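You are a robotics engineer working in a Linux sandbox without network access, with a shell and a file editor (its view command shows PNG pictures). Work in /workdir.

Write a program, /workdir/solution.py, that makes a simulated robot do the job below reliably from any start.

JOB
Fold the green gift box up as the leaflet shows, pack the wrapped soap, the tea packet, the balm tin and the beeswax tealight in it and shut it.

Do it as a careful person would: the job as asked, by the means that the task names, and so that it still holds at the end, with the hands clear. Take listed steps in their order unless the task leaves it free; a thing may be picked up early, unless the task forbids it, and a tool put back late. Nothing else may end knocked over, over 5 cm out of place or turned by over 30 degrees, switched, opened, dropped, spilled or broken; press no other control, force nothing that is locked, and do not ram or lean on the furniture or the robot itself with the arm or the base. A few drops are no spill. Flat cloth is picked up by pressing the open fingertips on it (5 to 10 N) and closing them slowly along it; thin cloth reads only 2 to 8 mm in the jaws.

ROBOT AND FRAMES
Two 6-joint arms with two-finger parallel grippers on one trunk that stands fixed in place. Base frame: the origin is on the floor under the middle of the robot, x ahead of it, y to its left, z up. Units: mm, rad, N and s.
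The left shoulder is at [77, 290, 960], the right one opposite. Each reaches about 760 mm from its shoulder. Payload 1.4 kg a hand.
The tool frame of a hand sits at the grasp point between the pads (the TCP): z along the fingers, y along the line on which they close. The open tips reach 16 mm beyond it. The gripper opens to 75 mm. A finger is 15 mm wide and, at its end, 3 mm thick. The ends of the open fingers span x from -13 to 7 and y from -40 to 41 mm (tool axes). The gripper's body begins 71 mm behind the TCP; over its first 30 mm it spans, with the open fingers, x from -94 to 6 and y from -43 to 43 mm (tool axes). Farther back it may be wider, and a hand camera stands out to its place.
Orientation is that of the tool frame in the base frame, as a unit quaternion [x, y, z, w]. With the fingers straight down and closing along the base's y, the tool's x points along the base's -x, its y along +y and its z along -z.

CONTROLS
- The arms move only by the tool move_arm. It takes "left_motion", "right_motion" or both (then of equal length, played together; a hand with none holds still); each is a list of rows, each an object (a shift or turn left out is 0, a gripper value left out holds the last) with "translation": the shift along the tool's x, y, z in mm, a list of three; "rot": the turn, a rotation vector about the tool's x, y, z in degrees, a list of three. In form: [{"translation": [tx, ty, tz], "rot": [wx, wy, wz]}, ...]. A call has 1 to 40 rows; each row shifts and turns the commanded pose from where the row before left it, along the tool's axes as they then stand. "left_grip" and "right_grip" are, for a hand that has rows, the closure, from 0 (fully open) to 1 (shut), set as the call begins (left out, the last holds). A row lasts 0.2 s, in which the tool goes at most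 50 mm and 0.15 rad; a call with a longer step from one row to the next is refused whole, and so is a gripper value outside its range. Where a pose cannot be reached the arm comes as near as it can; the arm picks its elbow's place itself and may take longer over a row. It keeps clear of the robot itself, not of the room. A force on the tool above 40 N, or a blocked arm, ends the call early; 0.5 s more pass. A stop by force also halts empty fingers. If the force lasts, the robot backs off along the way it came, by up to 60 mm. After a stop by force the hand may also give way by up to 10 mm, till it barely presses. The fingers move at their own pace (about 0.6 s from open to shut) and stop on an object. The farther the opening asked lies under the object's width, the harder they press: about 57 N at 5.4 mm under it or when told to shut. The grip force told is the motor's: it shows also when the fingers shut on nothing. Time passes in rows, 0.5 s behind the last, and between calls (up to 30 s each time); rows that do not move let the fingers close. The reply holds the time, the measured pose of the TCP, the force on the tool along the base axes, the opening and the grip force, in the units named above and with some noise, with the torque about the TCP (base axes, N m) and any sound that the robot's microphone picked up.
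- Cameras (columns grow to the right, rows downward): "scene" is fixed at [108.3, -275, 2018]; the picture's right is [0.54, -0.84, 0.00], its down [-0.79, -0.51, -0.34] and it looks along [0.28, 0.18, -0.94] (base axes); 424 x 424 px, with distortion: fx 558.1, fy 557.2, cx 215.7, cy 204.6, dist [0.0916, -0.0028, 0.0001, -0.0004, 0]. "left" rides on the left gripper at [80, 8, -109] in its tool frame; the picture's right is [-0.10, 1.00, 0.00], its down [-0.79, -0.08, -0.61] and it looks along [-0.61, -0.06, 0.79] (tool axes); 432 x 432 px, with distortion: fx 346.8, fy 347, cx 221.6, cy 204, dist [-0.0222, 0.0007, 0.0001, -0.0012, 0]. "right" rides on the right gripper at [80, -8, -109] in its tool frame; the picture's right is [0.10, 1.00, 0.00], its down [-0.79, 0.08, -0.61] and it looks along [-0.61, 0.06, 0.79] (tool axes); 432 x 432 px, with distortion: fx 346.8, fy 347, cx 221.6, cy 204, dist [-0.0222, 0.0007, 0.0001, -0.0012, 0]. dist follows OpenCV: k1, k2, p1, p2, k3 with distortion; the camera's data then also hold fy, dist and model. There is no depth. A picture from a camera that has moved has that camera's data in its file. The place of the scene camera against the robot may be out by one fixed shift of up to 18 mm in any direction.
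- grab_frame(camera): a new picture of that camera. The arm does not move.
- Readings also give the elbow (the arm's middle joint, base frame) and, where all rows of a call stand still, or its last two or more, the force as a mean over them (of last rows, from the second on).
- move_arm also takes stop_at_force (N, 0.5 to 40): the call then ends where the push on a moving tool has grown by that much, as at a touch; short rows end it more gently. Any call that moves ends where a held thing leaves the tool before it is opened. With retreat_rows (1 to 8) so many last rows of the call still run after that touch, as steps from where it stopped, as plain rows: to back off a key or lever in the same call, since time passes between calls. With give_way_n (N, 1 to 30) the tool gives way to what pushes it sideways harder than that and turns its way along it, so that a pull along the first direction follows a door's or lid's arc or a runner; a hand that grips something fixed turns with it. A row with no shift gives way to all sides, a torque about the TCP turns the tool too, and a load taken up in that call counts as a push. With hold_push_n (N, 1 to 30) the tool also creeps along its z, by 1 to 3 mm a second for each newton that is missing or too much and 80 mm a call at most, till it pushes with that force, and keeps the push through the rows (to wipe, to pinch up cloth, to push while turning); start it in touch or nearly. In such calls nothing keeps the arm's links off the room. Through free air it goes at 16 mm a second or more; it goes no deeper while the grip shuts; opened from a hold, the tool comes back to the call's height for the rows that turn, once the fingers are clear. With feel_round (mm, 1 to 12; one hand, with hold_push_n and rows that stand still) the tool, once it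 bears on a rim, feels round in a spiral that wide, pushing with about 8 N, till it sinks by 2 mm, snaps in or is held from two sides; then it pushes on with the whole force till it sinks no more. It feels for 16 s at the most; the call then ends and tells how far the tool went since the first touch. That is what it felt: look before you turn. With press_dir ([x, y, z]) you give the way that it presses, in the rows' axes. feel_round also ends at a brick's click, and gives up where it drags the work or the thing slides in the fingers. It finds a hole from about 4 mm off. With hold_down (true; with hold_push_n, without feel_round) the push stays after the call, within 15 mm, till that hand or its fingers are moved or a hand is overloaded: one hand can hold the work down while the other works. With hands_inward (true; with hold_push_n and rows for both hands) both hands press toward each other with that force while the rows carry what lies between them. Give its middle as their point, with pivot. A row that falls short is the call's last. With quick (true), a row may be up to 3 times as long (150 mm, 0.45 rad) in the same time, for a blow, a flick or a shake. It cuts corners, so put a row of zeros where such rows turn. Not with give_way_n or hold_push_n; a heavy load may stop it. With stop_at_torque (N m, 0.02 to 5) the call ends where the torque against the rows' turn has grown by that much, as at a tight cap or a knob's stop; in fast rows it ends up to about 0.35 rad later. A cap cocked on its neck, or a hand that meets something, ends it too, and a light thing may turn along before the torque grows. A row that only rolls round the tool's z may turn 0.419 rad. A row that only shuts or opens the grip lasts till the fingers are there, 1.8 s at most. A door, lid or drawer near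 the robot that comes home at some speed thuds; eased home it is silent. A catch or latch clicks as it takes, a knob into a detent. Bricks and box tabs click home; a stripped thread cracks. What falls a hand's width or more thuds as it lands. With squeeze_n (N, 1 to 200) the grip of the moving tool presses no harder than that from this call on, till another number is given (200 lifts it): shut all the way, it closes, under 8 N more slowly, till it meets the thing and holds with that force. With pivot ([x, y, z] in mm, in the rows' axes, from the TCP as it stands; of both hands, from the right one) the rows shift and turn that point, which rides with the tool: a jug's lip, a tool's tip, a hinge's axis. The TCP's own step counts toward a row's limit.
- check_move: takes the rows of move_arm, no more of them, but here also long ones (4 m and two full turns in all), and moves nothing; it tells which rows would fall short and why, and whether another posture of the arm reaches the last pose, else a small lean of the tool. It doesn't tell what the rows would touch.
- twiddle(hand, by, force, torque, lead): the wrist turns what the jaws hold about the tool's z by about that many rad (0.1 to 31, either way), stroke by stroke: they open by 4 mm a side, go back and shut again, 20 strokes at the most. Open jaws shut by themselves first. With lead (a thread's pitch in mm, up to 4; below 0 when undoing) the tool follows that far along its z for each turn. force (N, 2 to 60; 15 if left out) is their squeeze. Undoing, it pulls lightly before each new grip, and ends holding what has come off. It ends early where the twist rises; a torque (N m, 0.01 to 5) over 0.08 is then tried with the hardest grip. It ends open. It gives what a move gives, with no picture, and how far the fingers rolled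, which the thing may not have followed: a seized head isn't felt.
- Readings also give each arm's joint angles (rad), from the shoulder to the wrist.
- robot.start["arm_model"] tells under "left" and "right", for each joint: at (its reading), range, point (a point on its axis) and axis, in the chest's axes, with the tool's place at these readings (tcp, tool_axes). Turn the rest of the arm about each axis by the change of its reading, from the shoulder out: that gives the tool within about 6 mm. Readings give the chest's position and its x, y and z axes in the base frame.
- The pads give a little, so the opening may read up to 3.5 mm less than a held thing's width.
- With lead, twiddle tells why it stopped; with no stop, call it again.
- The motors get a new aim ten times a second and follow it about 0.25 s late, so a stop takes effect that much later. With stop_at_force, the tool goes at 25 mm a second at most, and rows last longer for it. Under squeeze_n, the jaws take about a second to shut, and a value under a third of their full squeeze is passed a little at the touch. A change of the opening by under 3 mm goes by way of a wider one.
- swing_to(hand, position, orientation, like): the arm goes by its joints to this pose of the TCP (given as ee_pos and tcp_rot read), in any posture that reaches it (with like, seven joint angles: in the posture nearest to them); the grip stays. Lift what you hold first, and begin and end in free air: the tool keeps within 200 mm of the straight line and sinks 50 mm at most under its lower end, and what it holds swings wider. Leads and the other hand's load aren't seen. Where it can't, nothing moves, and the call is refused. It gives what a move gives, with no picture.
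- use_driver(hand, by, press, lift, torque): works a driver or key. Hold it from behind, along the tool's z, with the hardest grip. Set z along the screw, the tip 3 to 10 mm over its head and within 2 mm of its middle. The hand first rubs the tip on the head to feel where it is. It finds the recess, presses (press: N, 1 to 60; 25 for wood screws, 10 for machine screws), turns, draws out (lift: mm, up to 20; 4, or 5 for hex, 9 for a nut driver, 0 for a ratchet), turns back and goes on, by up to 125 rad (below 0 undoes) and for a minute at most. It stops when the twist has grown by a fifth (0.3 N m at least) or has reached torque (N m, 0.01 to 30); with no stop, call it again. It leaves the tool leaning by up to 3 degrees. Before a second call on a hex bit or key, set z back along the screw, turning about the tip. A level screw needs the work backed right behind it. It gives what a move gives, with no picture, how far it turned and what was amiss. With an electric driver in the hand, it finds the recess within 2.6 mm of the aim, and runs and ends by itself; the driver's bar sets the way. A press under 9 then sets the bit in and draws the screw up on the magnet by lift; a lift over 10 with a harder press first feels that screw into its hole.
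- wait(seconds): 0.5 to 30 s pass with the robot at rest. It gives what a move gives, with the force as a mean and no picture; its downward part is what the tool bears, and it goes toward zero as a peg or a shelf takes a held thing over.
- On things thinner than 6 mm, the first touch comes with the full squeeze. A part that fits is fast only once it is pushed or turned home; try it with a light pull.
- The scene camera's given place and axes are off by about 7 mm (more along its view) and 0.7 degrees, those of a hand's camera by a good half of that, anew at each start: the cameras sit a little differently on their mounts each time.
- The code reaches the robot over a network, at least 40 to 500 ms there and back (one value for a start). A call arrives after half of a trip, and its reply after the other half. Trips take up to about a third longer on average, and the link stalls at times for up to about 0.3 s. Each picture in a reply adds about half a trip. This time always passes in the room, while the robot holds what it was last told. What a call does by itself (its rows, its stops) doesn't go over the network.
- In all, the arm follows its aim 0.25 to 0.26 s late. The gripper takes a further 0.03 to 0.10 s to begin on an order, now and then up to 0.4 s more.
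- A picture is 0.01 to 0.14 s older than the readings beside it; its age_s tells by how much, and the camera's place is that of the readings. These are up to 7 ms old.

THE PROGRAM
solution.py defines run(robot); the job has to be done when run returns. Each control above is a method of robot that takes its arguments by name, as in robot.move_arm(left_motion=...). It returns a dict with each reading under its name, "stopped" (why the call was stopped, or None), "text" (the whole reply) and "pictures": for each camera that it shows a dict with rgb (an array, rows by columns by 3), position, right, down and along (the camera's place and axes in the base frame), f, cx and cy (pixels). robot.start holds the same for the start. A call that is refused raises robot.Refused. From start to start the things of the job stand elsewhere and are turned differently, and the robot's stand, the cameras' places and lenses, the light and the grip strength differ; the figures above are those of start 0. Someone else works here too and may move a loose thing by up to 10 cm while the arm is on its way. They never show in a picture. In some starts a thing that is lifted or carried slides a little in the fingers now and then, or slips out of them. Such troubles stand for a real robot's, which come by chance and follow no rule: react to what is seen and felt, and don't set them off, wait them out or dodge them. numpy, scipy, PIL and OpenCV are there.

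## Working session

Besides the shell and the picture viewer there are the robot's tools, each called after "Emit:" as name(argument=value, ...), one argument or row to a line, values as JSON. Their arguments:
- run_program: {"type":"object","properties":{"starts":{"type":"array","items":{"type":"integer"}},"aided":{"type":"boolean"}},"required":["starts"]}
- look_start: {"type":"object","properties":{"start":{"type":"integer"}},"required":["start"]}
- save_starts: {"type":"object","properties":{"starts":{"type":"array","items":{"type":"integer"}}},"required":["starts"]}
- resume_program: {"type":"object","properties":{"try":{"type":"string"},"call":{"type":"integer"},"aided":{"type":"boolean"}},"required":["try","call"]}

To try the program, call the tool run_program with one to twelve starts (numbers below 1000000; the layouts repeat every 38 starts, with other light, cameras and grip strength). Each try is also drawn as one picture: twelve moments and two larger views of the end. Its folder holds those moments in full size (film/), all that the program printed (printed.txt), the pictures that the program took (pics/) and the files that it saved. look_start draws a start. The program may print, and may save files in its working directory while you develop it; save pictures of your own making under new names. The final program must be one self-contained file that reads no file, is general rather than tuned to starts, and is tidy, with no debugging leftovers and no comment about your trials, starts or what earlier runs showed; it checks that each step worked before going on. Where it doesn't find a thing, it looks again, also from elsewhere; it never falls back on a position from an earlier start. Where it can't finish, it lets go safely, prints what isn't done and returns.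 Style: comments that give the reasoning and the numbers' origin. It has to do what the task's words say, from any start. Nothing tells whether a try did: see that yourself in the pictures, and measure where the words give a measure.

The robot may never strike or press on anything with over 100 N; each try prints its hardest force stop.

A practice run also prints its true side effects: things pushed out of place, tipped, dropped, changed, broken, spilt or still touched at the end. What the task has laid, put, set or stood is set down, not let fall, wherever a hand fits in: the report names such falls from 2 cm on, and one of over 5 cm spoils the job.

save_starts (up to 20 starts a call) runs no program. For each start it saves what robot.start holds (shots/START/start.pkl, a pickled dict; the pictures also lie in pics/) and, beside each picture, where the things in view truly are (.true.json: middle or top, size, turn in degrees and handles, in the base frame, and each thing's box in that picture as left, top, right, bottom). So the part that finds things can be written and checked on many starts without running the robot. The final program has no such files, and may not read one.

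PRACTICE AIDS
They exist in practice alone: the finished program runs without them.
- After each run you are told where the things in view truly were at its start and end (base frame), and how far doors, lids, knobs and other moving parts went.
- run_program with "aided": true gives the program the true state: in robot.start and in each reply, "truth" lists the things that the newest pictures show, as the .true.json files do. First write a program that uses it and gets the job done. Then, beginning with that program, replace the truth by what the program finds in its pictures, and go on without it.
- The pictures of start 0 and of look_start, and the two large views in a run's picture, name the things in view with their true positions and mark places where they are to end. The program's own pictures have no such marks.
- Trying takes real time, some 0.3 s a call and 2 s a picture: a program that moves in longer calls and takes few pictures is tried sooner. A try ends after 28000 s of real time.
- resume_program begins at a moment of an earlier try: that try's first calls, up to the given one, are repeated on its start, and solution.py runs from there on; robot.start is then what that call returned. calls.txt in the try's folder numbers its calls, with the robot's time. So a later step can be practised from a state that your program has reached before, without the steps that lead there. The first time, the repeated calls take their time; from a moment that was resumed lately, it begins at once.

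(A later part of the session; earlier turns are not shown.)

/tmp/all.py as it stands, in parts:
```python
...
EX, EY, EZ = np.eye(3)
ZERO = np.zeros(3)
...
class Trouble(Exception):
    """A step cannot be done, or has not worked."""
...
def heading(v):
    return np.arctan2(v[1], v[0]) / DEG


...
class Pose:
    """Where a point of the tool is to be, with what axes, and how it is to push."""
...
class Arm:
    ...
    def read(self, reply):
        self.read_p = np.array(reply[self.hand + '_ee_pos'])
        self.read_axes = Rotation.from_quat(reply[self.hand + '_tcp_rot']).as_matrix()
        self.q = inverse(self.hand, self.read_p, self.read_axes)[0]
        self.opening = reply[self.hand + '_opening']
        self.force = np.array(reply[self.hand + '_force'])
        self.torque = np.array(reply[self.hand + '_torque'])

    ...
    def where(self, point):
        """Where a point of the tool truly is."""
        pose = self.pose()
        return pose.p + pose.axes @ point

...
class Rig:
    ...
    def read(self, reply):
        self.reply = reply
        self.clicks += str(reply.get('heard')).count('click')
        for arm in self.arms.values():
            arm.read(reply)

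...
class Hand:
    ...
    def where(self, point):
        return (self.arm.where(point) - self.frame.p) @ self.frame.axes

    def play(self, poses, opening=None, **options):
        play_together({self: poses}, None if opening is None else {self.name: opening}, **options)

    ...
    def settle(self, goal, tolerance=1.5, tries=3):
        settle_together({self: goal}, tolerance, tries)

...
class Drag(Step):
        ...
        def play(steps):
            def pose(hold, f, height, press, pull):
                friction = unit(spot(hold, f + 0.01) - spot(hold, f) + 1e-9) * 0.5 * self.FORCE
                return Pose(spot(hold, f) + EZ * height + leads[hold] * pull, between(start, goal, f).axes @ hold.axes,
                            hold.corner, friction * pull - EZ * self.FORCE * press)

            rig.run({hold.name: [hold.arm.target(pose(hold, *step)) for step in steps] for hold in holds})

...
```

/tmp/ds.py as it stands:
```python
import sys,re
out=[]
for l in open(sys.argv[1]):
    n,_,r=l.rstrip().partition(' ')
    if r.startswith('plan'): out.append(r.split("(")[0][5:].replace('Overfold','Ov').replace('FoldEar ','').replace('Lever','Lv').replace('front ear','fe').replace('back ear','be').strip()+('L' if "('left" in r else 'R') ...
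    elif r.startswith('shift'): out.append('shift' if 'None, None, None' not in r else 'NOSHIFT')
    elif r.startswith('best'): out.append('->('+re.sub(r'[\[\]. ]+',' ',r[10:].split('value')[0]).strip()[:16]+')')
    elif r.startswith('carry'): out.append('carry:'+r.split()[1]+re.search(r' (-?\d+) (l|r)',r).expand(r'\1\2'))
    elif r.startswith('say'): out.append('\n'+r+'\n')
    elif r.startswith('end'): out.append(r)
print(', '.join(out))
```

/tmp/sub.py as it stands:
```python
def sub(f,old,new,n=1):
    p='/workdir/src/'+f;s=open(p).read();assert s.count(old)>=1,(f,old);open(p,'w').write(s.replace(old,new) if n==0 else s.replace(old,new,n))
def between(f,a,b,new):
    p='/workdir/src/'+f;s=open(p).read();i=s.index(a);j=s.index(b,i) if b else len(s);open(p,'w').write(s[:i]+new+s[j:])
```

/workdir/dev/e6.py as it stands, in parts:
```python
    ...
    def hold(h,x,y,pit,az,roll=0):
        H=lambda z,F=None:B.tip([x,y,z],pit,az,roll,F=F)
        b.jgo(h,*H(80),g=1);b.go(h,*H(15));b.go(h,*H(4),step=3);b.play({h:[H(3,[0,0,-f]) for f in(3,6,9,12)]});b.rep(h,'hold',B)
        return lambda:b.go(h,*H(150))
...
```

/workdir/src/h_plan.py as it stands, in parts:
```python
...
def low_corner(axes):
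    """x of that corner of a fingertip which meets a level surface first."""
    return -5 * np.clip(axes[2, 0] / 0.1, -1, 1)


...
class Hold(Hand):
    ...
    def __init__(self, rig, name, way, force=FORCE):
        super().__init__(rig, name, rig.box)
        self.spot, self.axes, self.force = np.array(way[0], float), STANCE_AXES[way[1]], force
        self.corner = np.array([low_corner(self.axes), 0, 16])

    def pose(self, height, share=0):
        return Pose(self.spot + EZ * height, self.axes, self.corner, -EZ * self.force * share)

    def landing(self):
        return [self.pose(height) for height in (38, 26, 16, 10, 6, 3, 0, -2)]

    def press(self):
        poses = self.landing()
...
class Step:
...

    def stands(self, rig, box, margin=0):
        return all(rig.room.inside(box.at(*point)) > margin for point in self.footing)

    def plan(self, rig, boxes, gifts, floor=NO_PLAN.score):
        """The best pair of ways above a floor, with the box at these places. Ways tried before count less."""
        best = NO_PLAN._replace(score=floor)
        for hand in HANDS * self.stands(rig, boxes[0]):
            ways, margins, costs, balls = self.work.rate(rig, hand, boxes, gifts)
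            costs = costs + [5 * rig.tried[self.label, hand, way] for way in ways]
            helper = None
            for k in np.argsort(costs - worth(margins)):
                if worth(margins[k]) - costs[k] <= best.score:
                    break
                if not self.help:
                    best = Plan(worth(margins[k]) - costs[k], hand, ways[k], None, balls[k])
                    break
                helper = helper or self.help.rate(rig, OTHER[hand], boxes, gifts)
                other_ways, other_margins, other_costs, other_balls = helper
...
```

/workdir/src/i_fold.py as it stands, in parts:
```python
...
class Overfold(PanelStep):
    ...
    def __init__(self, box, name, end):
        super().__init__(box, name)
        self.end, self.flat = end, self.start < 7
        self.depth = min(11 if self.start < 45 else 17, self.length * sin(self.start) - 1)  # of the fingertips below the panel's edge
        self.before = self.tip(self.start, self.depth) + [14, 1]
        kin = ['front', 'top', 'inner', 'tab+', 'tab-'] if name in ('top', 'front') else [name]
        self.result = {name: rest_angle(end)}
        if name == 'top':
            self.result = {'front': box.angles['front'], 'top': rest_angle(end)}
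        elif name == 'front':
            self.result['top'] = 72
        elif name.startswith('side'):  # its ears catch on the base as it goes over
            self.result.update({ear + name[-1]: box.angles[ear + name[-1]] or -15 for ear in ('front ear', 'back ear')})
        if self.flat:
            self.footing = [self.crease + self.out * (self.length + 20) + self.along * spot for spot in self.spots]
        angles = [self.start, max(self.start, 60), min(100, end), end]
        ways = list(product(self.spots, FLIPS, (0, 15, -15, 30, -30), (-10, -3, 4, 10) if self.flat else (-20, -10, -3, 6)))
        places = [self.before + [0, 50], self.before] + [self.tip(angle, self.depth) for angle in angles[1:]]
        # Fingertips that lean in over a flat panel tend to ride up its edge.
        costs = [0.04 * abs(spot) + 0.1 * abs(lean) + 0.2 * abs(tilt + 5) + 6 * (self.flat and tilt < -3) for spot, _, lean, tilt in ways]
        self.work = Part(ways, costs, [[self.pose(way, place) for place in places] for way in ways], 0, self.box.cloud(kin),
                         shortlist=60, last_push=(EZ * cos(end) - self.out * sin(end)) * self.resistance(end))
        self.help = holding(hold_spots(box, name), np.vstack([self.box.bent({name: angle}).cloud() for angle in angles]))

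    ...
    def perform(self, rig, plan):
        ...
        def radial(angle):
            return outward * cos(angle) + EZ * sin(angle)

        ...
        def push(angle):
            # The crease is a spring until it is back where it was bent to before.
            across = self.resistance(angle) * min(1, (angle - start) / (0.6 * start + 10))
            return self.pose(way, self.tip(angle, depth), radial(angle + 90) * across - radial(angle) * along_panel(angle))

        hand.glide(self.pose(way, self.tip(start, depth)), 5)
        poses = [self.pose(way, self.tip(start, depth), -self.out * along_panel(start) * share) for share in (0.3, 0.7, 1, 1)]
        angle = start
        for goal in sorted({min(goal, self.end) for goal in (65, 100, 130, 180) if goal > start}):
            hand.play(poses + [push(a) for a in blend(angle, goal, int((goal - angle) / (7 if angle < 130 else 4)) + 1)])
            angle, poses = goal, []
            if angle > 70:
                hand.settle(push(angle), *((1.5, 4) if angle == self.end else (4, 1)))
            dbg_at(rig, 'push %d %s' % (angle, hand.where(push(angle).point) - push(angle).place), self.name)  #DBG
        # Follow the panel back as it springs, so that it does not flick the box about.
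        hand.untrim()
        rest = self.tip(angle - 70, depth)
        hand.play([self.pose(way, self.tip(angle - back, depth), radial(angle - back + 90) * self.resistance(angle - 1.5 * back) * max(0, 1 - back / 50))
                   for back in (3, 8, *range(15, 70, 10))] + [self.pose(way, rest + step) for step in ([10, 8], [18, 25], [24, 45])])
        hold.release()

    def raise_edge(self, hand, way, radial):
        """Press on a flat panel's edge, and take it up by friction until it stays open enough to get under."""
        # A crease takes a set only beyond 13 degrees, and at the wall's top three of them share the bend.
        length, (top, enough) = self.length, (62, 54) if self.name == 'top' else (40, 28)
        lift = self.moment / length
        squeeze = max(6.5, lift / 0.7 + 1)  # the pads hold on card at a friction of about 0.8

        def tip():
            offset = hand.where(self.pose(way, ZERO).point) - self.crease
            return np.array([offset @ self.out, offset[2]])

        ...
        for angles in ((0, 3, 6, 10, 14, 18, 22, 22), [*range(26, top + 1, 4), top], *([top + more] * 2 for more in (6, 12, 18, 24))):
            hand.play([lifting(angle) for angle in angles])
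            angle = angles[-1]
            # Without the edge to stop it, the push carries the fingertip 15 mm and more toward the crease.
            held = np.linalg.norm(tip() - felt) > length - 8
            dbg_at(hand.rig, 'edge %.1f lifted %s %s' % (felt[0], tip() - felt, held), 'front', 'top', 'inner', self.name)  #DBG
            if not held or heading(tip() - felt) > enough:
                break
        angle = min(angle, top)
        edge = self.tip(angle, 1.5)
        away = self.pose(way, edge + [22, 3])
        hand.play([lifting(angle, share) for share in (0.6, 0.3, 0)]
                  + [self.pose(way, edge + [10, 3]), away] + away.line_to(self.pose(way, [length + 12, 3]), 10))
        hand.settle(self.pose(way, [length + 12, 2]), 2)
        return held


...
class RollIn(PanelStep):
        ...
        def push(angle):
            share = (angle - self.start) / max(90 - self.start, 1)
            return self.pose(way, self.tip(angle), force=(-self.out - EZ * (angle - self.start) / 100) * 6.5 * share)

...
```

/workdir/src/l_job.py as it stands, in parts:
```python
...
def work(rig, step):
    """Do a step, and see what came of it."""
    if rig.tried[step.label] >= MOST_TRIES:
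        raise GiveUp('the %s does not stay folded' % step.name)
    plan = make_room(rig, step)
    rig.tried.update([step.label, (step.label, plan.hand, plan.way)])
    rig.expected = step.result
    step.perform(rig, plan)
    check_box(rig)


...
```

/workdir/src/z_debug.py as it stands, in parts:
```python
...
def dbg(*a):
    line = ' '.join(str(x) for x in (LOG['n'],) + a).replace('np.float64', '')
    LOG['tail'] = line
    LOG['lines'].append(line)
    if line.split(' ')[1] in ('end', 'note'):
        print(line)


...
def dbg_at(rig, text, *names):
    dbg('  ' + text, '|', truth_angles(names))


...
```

```bash
cd /workdir; cat res2.py; cat > /tmp/e7.py <<'EOF'
exec(open('/tmp/sub.py').read())
sub('i_fold.py','''min(11 if self.start < 45 else 17, self.length''','''min(11 if self.start < 45 else self.length / 3, self.length''')
sub('i_fold.py','''            if angle > 70:
                hand.settle(push(angle), *((1.5, 4) if angle == self.end else (4, 1)))
''','''            if angle > 70:  # fingertips that ran ahead of a lagging panel would only slide down it
                hand.settle(push(angle), 1.5 if angle == self.end else 4, 4)
''')
sub('i_fold.py','''        if self.flat:
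            if not any(self.raise_edge(hand, way, radial) for _ in range(3)):
                raise Trouble('the fingers slip off the edge of the ' + self.name)
''','''        if self.flat:
            hold.brace(outward * 4)
            if not any(self.raise_edge(hand, way, radial) for _ in range(3)):
                raise Trouble('the fingers slip off the edge of the ' + self.name)
            hold.brace(ZERO)
''')
between('i_fold.py','''        # A crease takes a set only beyond 13''','''        angle = min(angle, top)
''','''        # A crease takes a set only beyond 13 degrees. At the wall's top three of them share the bend,
        # so the edge must go higher, and the panel is less steep than the line to its edge.
        length, (top, enough, flatter) = self.length, (62, 54, 8) if self.name == 'top' else (40, 28, 0)
        lift, squeeze = self.moment / length, 8.8  # well within the pads' friction on card, about 0.8

        def tip():
            offset = hand.where(self.pose(way, ZERO).point) - self.crease
            return np.array([offset @ self.out, offset[2]])

        def lifting(angle, share=1, ahead=0):
            slope = angle * (1 - flatter / max(angle, 40))
            force = radial(slope + 90) * lift * min(1, angle / (top - 15)) - radial(slope) * squeeze
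            return self.pose(way, self.tip(angle + ahead, 1.5) + felt, force * share)

        # The fingertip slides in along the table, so part of the push goes into friction at first.
        approach = ((8, 0.12), (5, 0.3), (2, 0.5), (1, 0.7), (1, 0.9), (1, 1), (1, 1))
        hand.play([self.pose(way, [length + 10, z]) for z in (1, -1, -3)]
                  + [self.pose(way, [length + gap, -1.5], -EZ * 3 - radial(0) * squeeze * share) for gap, share in approach])
        felt = np.array([np.clip(tip()[0] - length - 1, -6, 3), 0])  # where the edge truly is
        dbg('  touch', tip())  #DBG
        strokes = [(0, 3, 6, 10, 14, 18, 22, 22), [*range(26, top + 1, 4), top]]
        for stroke in range(6):
            # A panel that has stalled is pushed harder, along the line on which it stands.
            hand.play([lifting(a) for a in strokes[stroke]] if stroke < 2 else [lifting(angle, 0.8 + 0.1 * stroke, 15)] * 2)
            angle = heading(tip() - felt)
            # Without the edge to stop it, the push carries the fingertip 15 mm and more toward the crease, or over it.
            held = np.linalg.norm(tip() - felt) > length - 10 and angle < 88
            dbg_at(hand.rig, 'edge %.1f lifted %s %s' % (felt[0], tip() - felt, held), 'front', 'top', 'inner', self.name)  #DBG
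            if not held or angle > enough:
                break
''')
sub('h_plan.py','''        self.corner = np.array([low_corner(self.axes), 0, 16])

    def pose(self, height, share=0):
        return Pose(self.spot + EZ * height, self.axes, self.corner, -EZ * self.force * share)
''','''        self.corner = np.array([low_corner(self.axes), 0, 16])

    def pose(self, height, share=0, sideways=ZERO):
        return Pose(self.spot + EZ * height, self.axes, self.corner, sideways - EZ * self.force * share)

    def brace(self, force):
        """Lean against the other hand's push: the soft arm would give way to it, and leave all to the table's friction."""
        self.play([self.pose(0, 1, force)] * 2)
''')
sub('h_plan.py','''            costs = costs + [5 * rig.tried[self.label, hand, way] for way in ways]
''','''            costs = costs + [5 * np.mean([rig.tried[trait] for trait in self.traits(hand, way)]) for way in ways]
''')
sub('h_plan.py','''Ways tried before count less."""''','''Ways like those tried before count less."""''')
sub('h_plan.py','''    def stands(self, rig, box, margin=0):''','''    def traits(self, hand, way):
        return [(self.label, hand, *trait) for trait in enumerate(way)]

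    def stands(self, rig, box, margin=0):''')
sub('l_job.py','''[step.label, (step.label, plan.hand, plan.way)]''','''[step.label, *step.traits(plan.hand, plan.way)]''')
EOF
python3 /tmp/e7.py; sed -n '/def raise_edge/,/return held/p' src/i_fold.py; cat /tmp/sub.py; grep -n "state" runs/068_start212/lines.txt | sed -n 10,16p; for r in 067_start158 067_start161 066_start79; do grep -B1 -m1 "plan Overfold top" runs/$r/lines.txt | cut -c1-100; done
```

```text
# usage: res2.py MAX_STEPS [run call [python edits of S]]
import sys,pickle,base64,zlib,glob
R=None
if len(sys.argv)>2:
    S=pickle.load(open(glob.glob(f'/workdir/runs/{sys.argv[2]}*/log.pkl')[0],'rb'))['states'][int(sys.argv[3])]
    if len(sys.argv)>4: exec(sys.argv[4])
    R=base64.b64encode(zlib.compress(pickle.dumps(S))).decode()
open('/workdir/src/z_a.py','w').write('\nRESUME, MAX_STEPS = %r, %s\n'%(R,sys.argv[1]))
    def raise_edge(self, hand, way, radial):
        """Press on a flat panel's edge, and take it up by friction until it stays open enough to get under."""
        # A crease takes a set only beyond 13 degrees. At the wall's top three of them share the bend,
        # so the edge must go higher, and the panel is less steep than the line to its edge.
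        length, (top, enough, flatter) = self.length, (62, 54, 8) if self.name == 'top' else (40, 28, 0)
        lift, squeeze = self.moment / length, 8.8  # well within the pads' friction on card, about 0.8

        def tip():
            offset = hand.where(self.pose(way, ZERO).point) - self.crease
            return np.array([offset @ self.out, offset[2]])

        def lifting(angle, share=1, ahead=0):
            slope = angle * (1 - flatter / max(angle, 40))
            force = radial(slope + 90) * lift * min(1, angle / (top - 15)) - radial(slope) * squeeze
            return self.pose(way, self.tip(angle + ahead, 1.5) + felt, force * share)

        # The fingertip slides in along the table, so part of the push goes into friction at first.
        approach = ((8, 0.12), (5, 0.3), (2, 0.5), (1, 0.7), (1, 0.9), (1, 1), (1, 1))
        hand.play([self.pose(way, [length + 10, z]) for z in (1, -1, -3)]
                  + [self.pose(way, [length + gap, -1.5], -EZ * 3 - radial(0) * squeeze * share) for gap, share in approach])
        felt = np.array([np.clip(tip()[0] - length - 1, -6, 3), 0])  # where the edge truly is
        dbg('  touch', tip())  #DBG
        strokes = [(0, 3, 6, 10, 14, 18, 22, 22), [*range(26, top + 1, 4), top]]
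        for stroke in range(6):
            # A panel that has stalled is pushed harder, along the line on which it stands.
            hand.play([lifting(a) for a in strokes[stroke]] if stroke < 2 else [lifting(angle, 0.8 + 0.1 * stroke, 15)] * 2)
            angle = heading(tip() - felt)
            # Without the edge to stop it, the push carries the fingertip 15 mm and more toward the crease, or over it.
            held = np.linalg.norm(tip() - felt) > length - 10 and angle < 88
            dbg_at(hand.rig, 'edge %.1f lifted %s %s' % (felt[0], tip() - felt, held), 'front', 'top', 'inner', self.name)  #DBG
            if not held or angle > enough:
                break
        angle = min(angle, top)
        edge = self.tip(angle, 1.5)
        away = self.pose(way, edge + [22, 3])
        hand.play([lifting(angle, share) for share in (0.6, 0.3, 0)]
                  + [self.pose(way, edge + [10, 3]), away] + away.line_to(self.pose(way, [length + 12, 3]), 10))
        hand.settle(self.pose(way, [length + 12, 2]), 2)
        return held
def sub(f,old,new,n=1):
    p='/workdir/src/'+f;s=open(p).read();assert s.count(old)>=1,(f,old);open(p,'w').write(s.replace(old,new) if n==0 else s.replace(old,new,n))
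def between(f,a,b,new):
    p='/workdir/src/'+f;s=open(p).read();i=s.index(a);j=s.index(b,i) if b else len(s);open(p,'w').write(s[:i]+new+s[j:])
127:360   state 358 cpu 49
137:385   state 383 cpu 49
151:417   state 415 cpu 50
161:444   state 442 cpu 51
171:469   state 467 cpu 52
181:498   state 496 cpu 53
333   state 331 cpu 48
333 plan Overfold top 9 ('right', (0, -1, 15, -3), ((0, 95, 3.0), 2))
262   state 260 cpu 49
262 plan Overfold top 10 ('right', (0, -1, 15, -3), ((0, 140, 3.0), 49))
464   state 462 cpu 81
464 plan Overfold top 10 ('right', (0, -1, 15, -3), ((0, 140, 3.0), 16))
```

```bash
cd /workdir; ls; wc -l src/*.py; cat res2.py; cat mk2.sh; cat /tmp/dryall.sh
```

```text
__pycache__
dev
keep
mk.sh
mk2.sh
mont.py
pics
res.py
res2.py
runs
shots
solution.py
src
start0
txt.py
    92 src/a_head.py
   289 src/b_arm.py
   174 src/c_box.py
   344 src/d_see.py
   315 src/e_room.py
   301 src/f_rig.py
   241 src/g_look.py
   188 src/h_plan.py
   599 src/i_fold.py
   218 src/j_shift.py
   214 src/k_carry.py
   169 src/l_job.py
     2 src/z_a.py
   172 src/z_debug.py
  3318 total
# usage: res2.py MAX_STEPS [run call [python edits of S]]
import sys,pickle,base64,zlib,glob
R=None
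if len(sys.argv)>2:
    S=pickle.load(open(glob.glob(f'/workdir/runs/{sys.argv[2]}*/log.pkl')[0],'rb'))['states'][int(sys.argv[3])]
    if len(sys.argv)>4: exec(sys.argv[4])
    R=base64.b64encode(zlib.compress(pickle.dumps(S))).decode()
open('/workdir/src/z_a.py','w').write('\nRESUME, MAX_STEPS = %r, %s\n'%(R,sys.argv[1]))
#!/bin/bash
# usage: mk2.sh [final]   builds solution.py from src
cd /workdir; cat src/[a-y]_*.py > /tmp/all.py
if [ "$1" = final ]; then grep -v '#DBG' /tmp/all.py > solution.py; else cat /tmp/all.py src/z_*.py > solution.py; fi
python3 -m py_compile solution.py
#!/bin/bash
# dryall.sh run_start ...
printf '%s\n' "$@" | xargs -P 2 -I{} sh -c 'OUT=/tmp/dry_{}.txt python3 /tmp/dry.py {} > /tmp/dry_{}.out 2>&1'
for r in "$@"; do echo "== $r $(tail -1 /tmp/dry_$r.out)"; grep -A12 Traceback /tmp/dry_$r.out | tail -6; python3 /tmp/ds.py /tmp/dry_$r.txt; done
```

```bash
cd /workdir; cat src/l_job.py; cat src/z_debug.py; cat src/z_a.py
```

```text
# ---------------------------------------------------------------- the job

MOST_TRIES = 6


def next_fold(box, tried):
    """The leaflet's next step that the box still needs before it is packed, or None."""
    def tries(name):
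        return tried['Overfold', name] + tried['FoldEar', name]

    def short(name, wanted, enough):
        return box.bend(name) < (wanted if tries(name) < 2 else enough)

    def farther(name, angle):
        return angle + 4 * min(tries(name), 2)

    def stand(name, angle):
        """A flat panel is first levered open, so that a fingertip can get under it."""
        if box.bend(name) < 9 and tried['Lever', name] < 3 + tries(name):
            return Lever(box, name)
        return Overfold(box, name, farther(name, angle))

    if box.angles['front'] < 25:
        for mark in '+-':
            # A side that leans out jams the inner wall with its ear, and cannot be bent farther once the ears are in.
            if max(box.angles['front ear' + mark], box.angles['back ear' + mark]) < 35 and short('side' + mark, 83, 79):
                return stand('side' + mark, 155)
        for ear in ('front ear+', 'front ear-'):
            if short(ear, 80, 72):
                return FoldEar(box, ear, farther(ear, 160))
    for ear in ('back ear+', 'back ear-'):
        if box.angles['back'] < 25 and short(ear, 85, 76):
            return FoldEar(box, ear, farther(ear, 165))
    if not is_locked(box):
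        if box.angles['front'] < 25 and short('top', 70, 55):
            return Overfold(box, 'top', farther('top', 155))
        return Overfold(box, 'front', farther('front', 90)) if box.angles['front'] < 35 else RollIn(box)
    if box.angles['back'] < 25 and not tried['StandBack', 'back']:
        for wing in ('wing+', 'wing-'):
            if short(wing, 84, 78):
                return stand(wing, 158)
        if short('flap', 52, 44):
            return stand('flap', 114)
    return StandBack(box) if box.angles['back'] < 33 else None


def steps_from(step):
    """A step and those that should follow it."""
    steps, box, tried = [step], step.box, Counter()
    while steps[-1].name != 'lid' and len(steps) < 24:
        box = box.bent(steps[-1].result)
        tried[steps[-1].label] = 2
        steps.append(next_fold(box, tried) or Shut(box))
    return steps


def make_room(rig, step):
    """Plan a step; while it does not fit, move the box, or the gifts that are in its way."""
    shifts, stuck = 0, False
    for rounds_left in range(5, -1, -1):
        plan = step.plan(rig, [rig.box], rig.loose_gifts())
        dbg('plan', *step.label, '%.0f' % plan.score, plan[1:4])  #DBG
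        if plan.score > GOOD or not rounds_left:
            break
        free = step.plan(rig, [rig.box], [])
        gifts = gifts_under(rig, free)
        floor = WORST if stuck else GOOD if free.score > GOOD else max(free.score + 3, WORST)
        # One shift of the box is less work than moving two gifts.
        crowded = stuck or len(gifts) > 1 and not shifts
        place = shifts < 3 and (free.score <= GOOD or crowded) and best_place(rig, steps_from(step), floor)
        if place:
            shift_box(rig, place)
            shifts, stuck = shifts + 1, False
        elif gifts and not stuck:
            low = free.balls[free.balls[..., 2] - free.balls[..., 3] < TABLE + 40][:, :3]
            stuck = not all(park(rig, gift.name, low) for gift in gifts)
        else:
            break
    if plan.score < WORST:
        raise Trouble('there is no room for the hands at the ' + step.name)
    return plan


def work(rig, step):
    """Do a step, and see what came of it."""
    if rig.tried[step.label] >= MOST_TRIES:
        raise GiveUp('the %s does not stay folded' % step.name)
    plan = make_room(rig, step)
    rig.tried.update([step.label, *step.traits(plan.hand, plan.way)])
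    rig.expected = step.result
    step.perform(rig, plan)
    check_box(rig)


def pack(rig, name):
    carry = plan_packing(rig, rig.gifts[name])
    dbg('pack', name, '%.0f' % carry.score)  #DBG
    rig.tried[name] += 1
    if rig.tried[name] > MOST_TRIES:
        raise GiveUp('the %s does not get into the box' % name)
    if carry.score > GOOD or carry.score > WORST and rig.tried[name] > 2:
        carry_gift(rig, carry)
    elif not park(rig, name, np.zeros((0, 3)), to_pack=True):
        raise Trouble('there is no way to move the ' + name)


def advance(rig):
    """Do the next thing that the job needs. False when there is none."""
    dbg_save(rig)  #DBG
    if is_shut(rig.box):
        presses = rig.tried['PressLid', 'lid']
        if presses and lid_slope(rig.box) < 2 + presses:  # the fit reads a level lid within about 2 degrees
            return False
        work(rig, PressLid(rig.box))
        return True
    fold = next_fold(rig.box, rig.tried)
    waiting = [name for name in BERTHS if not rig.is_packed(rig.gifts[name])]
    if fold:
        work(rig, fold)
    elif waiting and not rig.tried['packing place']:
        rig.tried['packing place'] += 1
        shift_box(rig, packing_place(rig))
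    elif waiting:
        pack(rig, waiting[0])
    else:
        check_box(rig)  # the lid may have sunk, or been brushed, during the packing
        work(rig, Shut(rig.box))
    return True


def recover(rig):
    """Get the hands clear, and find out how things now stand."""
    rig.let_go()
    check_box(rig)
    for name in GIFTS:
        if name not in rig.gifts:
            seek_gift(rig, name)


def do_job(rig):
    mishaps, shaken = 0, False
    while True:
        try:
            if shaken:
                recover(rig)
            shaken = False
            if not advance(rig):
                return
        except Trouble as trouble:
            print('Trouble:', trouble)
            mishaps, shaken = mishaps + 1, True
            if mishaps > 12:
                raise GiveUp(trouble) from None


def run(robot):
    rig = Rig(robot)
    try:
        get_bearings(rig)
        do_job(rig)
        print('The box is folded, packed and shut.')
    except (Trouble, GiveUp) as reason:
        print('Not done:', reason)
        rig.let_go()
    try:
        rig.travel(HOME)
    except Trouble as trouble:
        print('The hands stay where they are:', trouble)

# ---- debugging only
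CHEAT = False
plain_print = print


def print(*a):
    plain_print(*a)
    if not str(a[0])[0].isdigit():
        LOG['lines'].append(' '.join(str(x) for x in (LOG['n'], 'say') + a))


TRUE = {'left side': 'side-', 'right side': 'side+', 'left front ear': 'front ear-', 'right front ear': 'front ear+', 'left back ear': 'back ear-', 'right back ear': 'back ear+',
        'front wall': 'front', 'wall top': 'top', 'inner wall': 'inner', 'back wall': 'back', 'lid': 'lid', 'lid flap': 'flap', 'left lid wing': 'wing-', 'right lid wing': 'wing+',
        'green gift box': 'box', 'wrapped soap': 'soap', 'beeswax tealight': 'tealight'}
LOG = dict(n=0, move=0, snaps=[], states={}, fits=[], truth={}, t0=time.process_time(), lines=[], moves=[])


def dbg(*a):
    line = ' '.join(str(x) for x in (LOG['n'],) + a).replace('np.float64', '')
    LOG['tail'] = line
    LOG['lines'].append(line)
    if line.split(' ')[1] in ('end', 'note'):
        print(line)


def truth_angles(names=None):
    T = LOG['truth']
    return ' '.join('%s %.0f' % (n, T[n]['now']) for n in (names or CREASES) if n in T and (names or abs(T[n]['now']) > 2))


def dbg_at(rig, text, *names):
    dbg('  ' + text, '|', truth_angles(names))


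def dbg_gift(rig, name, text, p):
    t = LOG['truth'].get(name)
    dbg('  %s %s' % (name, text), p, '|', t and (t['centre'], t['yaw'], t['tilt']))


def dbg_found(names, gifts, count):
    for name in names:
        t = LOG['truth'].get(name)
        gift = {g.name: g for g in gifts}.get(name)
        dbg('  gift', name, count, find_gifts.score.get(name), gift and gift.p, gift and round(gift.yaw), '|', t and (t['centre'], t['yaw']))


def dbg_traced(gift, seen):
    t = LOG['truth'].get(gift.name)
    dbg('  traced', gift.name, '%.2f' % trace_gift.score, gift.p, round(gift.yaw), seen and seen.p - gift.p, seen and round(seen.yaw), '|', t and (t['centre'], t['yaw']))


def dbg_box(rig, box, spread, share):
    T = LOG['truth']
    LOG['fits'].append(dict(n=LOG['n'], guess=box_state(rig.box), expected=dict(rig.expected), fit=box_state(box), share=share, truth=dict(T)))
    err = ''
    if 'box' in T:
        err = 'off %s %.0f ' % ((box.p - T['box']['centre'])[:2].round(), wrap(box.yaw - T['box']['yaw']))
        err += ' '.join('%s=%.0f' % (n, T[n]['now']) for n in CREASES if n in T and abs(T[n]['now'] - box.angles[n]) > 3)
    shown = [n for n in CREASES if n in rig.expected or abs(box.angles[n] - rig.box.angles[n]) > 4]
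    dbg('box %.2f' % share, box.p[:2].round(), '%.0f' % box.yaw, ' '.join('%s %.0f' % (n, box.angles[n]) for n in shown), '|', err)


def dbg_route(hand, lack, gaps, stops):
    if lack > 6:
        dbg('  route', hand, 'lacks %.0f' % lack, gaps[:, 0].round(), gaps.min(1).round(), gaps[:, -1].round())


def dbg_state(rig):
    return dict(n=LOG['move'], errors={h: a.errors.copy() for h, a in rig.arms.items()}, cams={h: {k: v for k, v in vars(c).items() if k != 'arm'} for h, c in rig.cameras.items()},
                room=(rig.room.near, rig.room.right, rig.room.heights.astype(np.int16)), box=rig.box and box_state(rig.box), gifts={n: (g.p, g.yaw) for n, g in rig.gifts.items()}, tried=dict(rig.tried))


def dbg_save(rig):
    LOG['states'][LOG['move']] = dbg_state(rig)
    dbg('  state', LOG['move'], 'cpu %.0f' % (time.process_time() - LOG['t0']))
    dbg_dump()


def dbg_dump():
    pickle.dump(LOG, open('log.pkl', 'wb'))
    open('lines.txt', 'w').write('\n'.join(LOG['lines']) + '\n')


def dbg_restore(robot, S):
    rig = Rig.__new__(Rig)
    rig.robot, rig.reply, rig.arms, rig.cameras = robot, robot.start, {h: Arm(h, robot.start) for h in HANDS}, {}
    for h in HANDS:
        rig.arms[h].errors = S['errors'][h]
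        rig.cameras[h] = Camera.__new__(Camera)
        vars(rig.cameras[h]).update(S['cams'][h], arm=rig.arms[h])
    rig.room = Room()
    rig.room.near, rig.room.right = S['room'][:2]
    rig.room.set_heights(S['room'][2].astype(float))
    rig._box, rig.gifts, rig.tried, rig.expected = box_from(S['box']), {n: Gift(n, *g) for n, g in S['gifts'].items()}, Counter(S['tried']), {}
    rig.clicks = 0
    return rig


class Spy:
    def __init__(self, robot):
        self.robot, self.start, self.Refused = robot, robot.start, robot.Refused

    def __getattr__(self, name):
        def call(**k):
            r = getattr(self.robot, name)(**k)
            LOG['n'] += 1
            if name != 'grab_frame':
                LOG['move'] = LOG['n']
                LOG['moves'].append((LOG['n'], {k: v for k, v in r.items() if k not in ('pictures', 'truth', 'text')}))
            LOG['truth'].update({TRUE.get(n, n): t for t in r.get('truth', []) for n in [t['name'].replace('green gift box ', '')]})
            for x in r['text'].split('\n'):
                if 'heard' in x or 'out of reach' in x:
                    dbg('  ' + x[:150])
            if r.get('stopped'):
                dbg('stopped', r['stopped'][:120])
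            return r
        return call


plain_snap, plain_run = Rig.snap, run


def spy_snap(rig, hand, held=()):
    view = plain_snap(rig, hand, held)
    LOG['snaps'].append(dict(n=LOG['n'], hand=hand, opening=view.opening, play=view.play, in_the_way=view.in_the_way, truth=dict(LOG['truth'])))
    return view


Rig.snap = spy_snap


def run(robot):
    robot = Spy(robot)
    try:
        if RESUME:
            import base64, zlib
            S = pickle.loads(zlib.decompress(base64.b64decode(RESUME)))
            LOG['n'] = LOG['move'] = S['n']
            rig = dbg_restore(robot, S)
            rig.recover_commands(HANDS)
            try:
                do_job(rig)
                print('done')
            except GiveUp as e:
                print('Not done', e)
                rig.let_go()
            rig.travel(HOME)
        else:
            plain_run(robot)
    except StopHere:
        pass
    finally:
        dbg('end', truth_angles(), 'cpu %.0f' % (time.process_time() - LOG['t0']))
        dbg_dump()


class StopHere(Exception):
    pass


plain_advance = advance


def advance(rig):
    LOG['steps'] = LOG.get('steps', 0) + 1
    LOG['same'] = LOG.get('same', 0) + 1 if LOG.get('tried') == dict(rig.tried) else 0
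    LOG['tried'] = dict(rig.tried)
    if LOG['steps'] > MAX_STEPS or LOG['same'] > 1 or rig.reply.get('t', 0) > 2500 and not RESUME:
        dbg_save(rig)
        raise StopHere
    return plain_advance(rig)

RESUME, MAX_STEPS = None, 99
```

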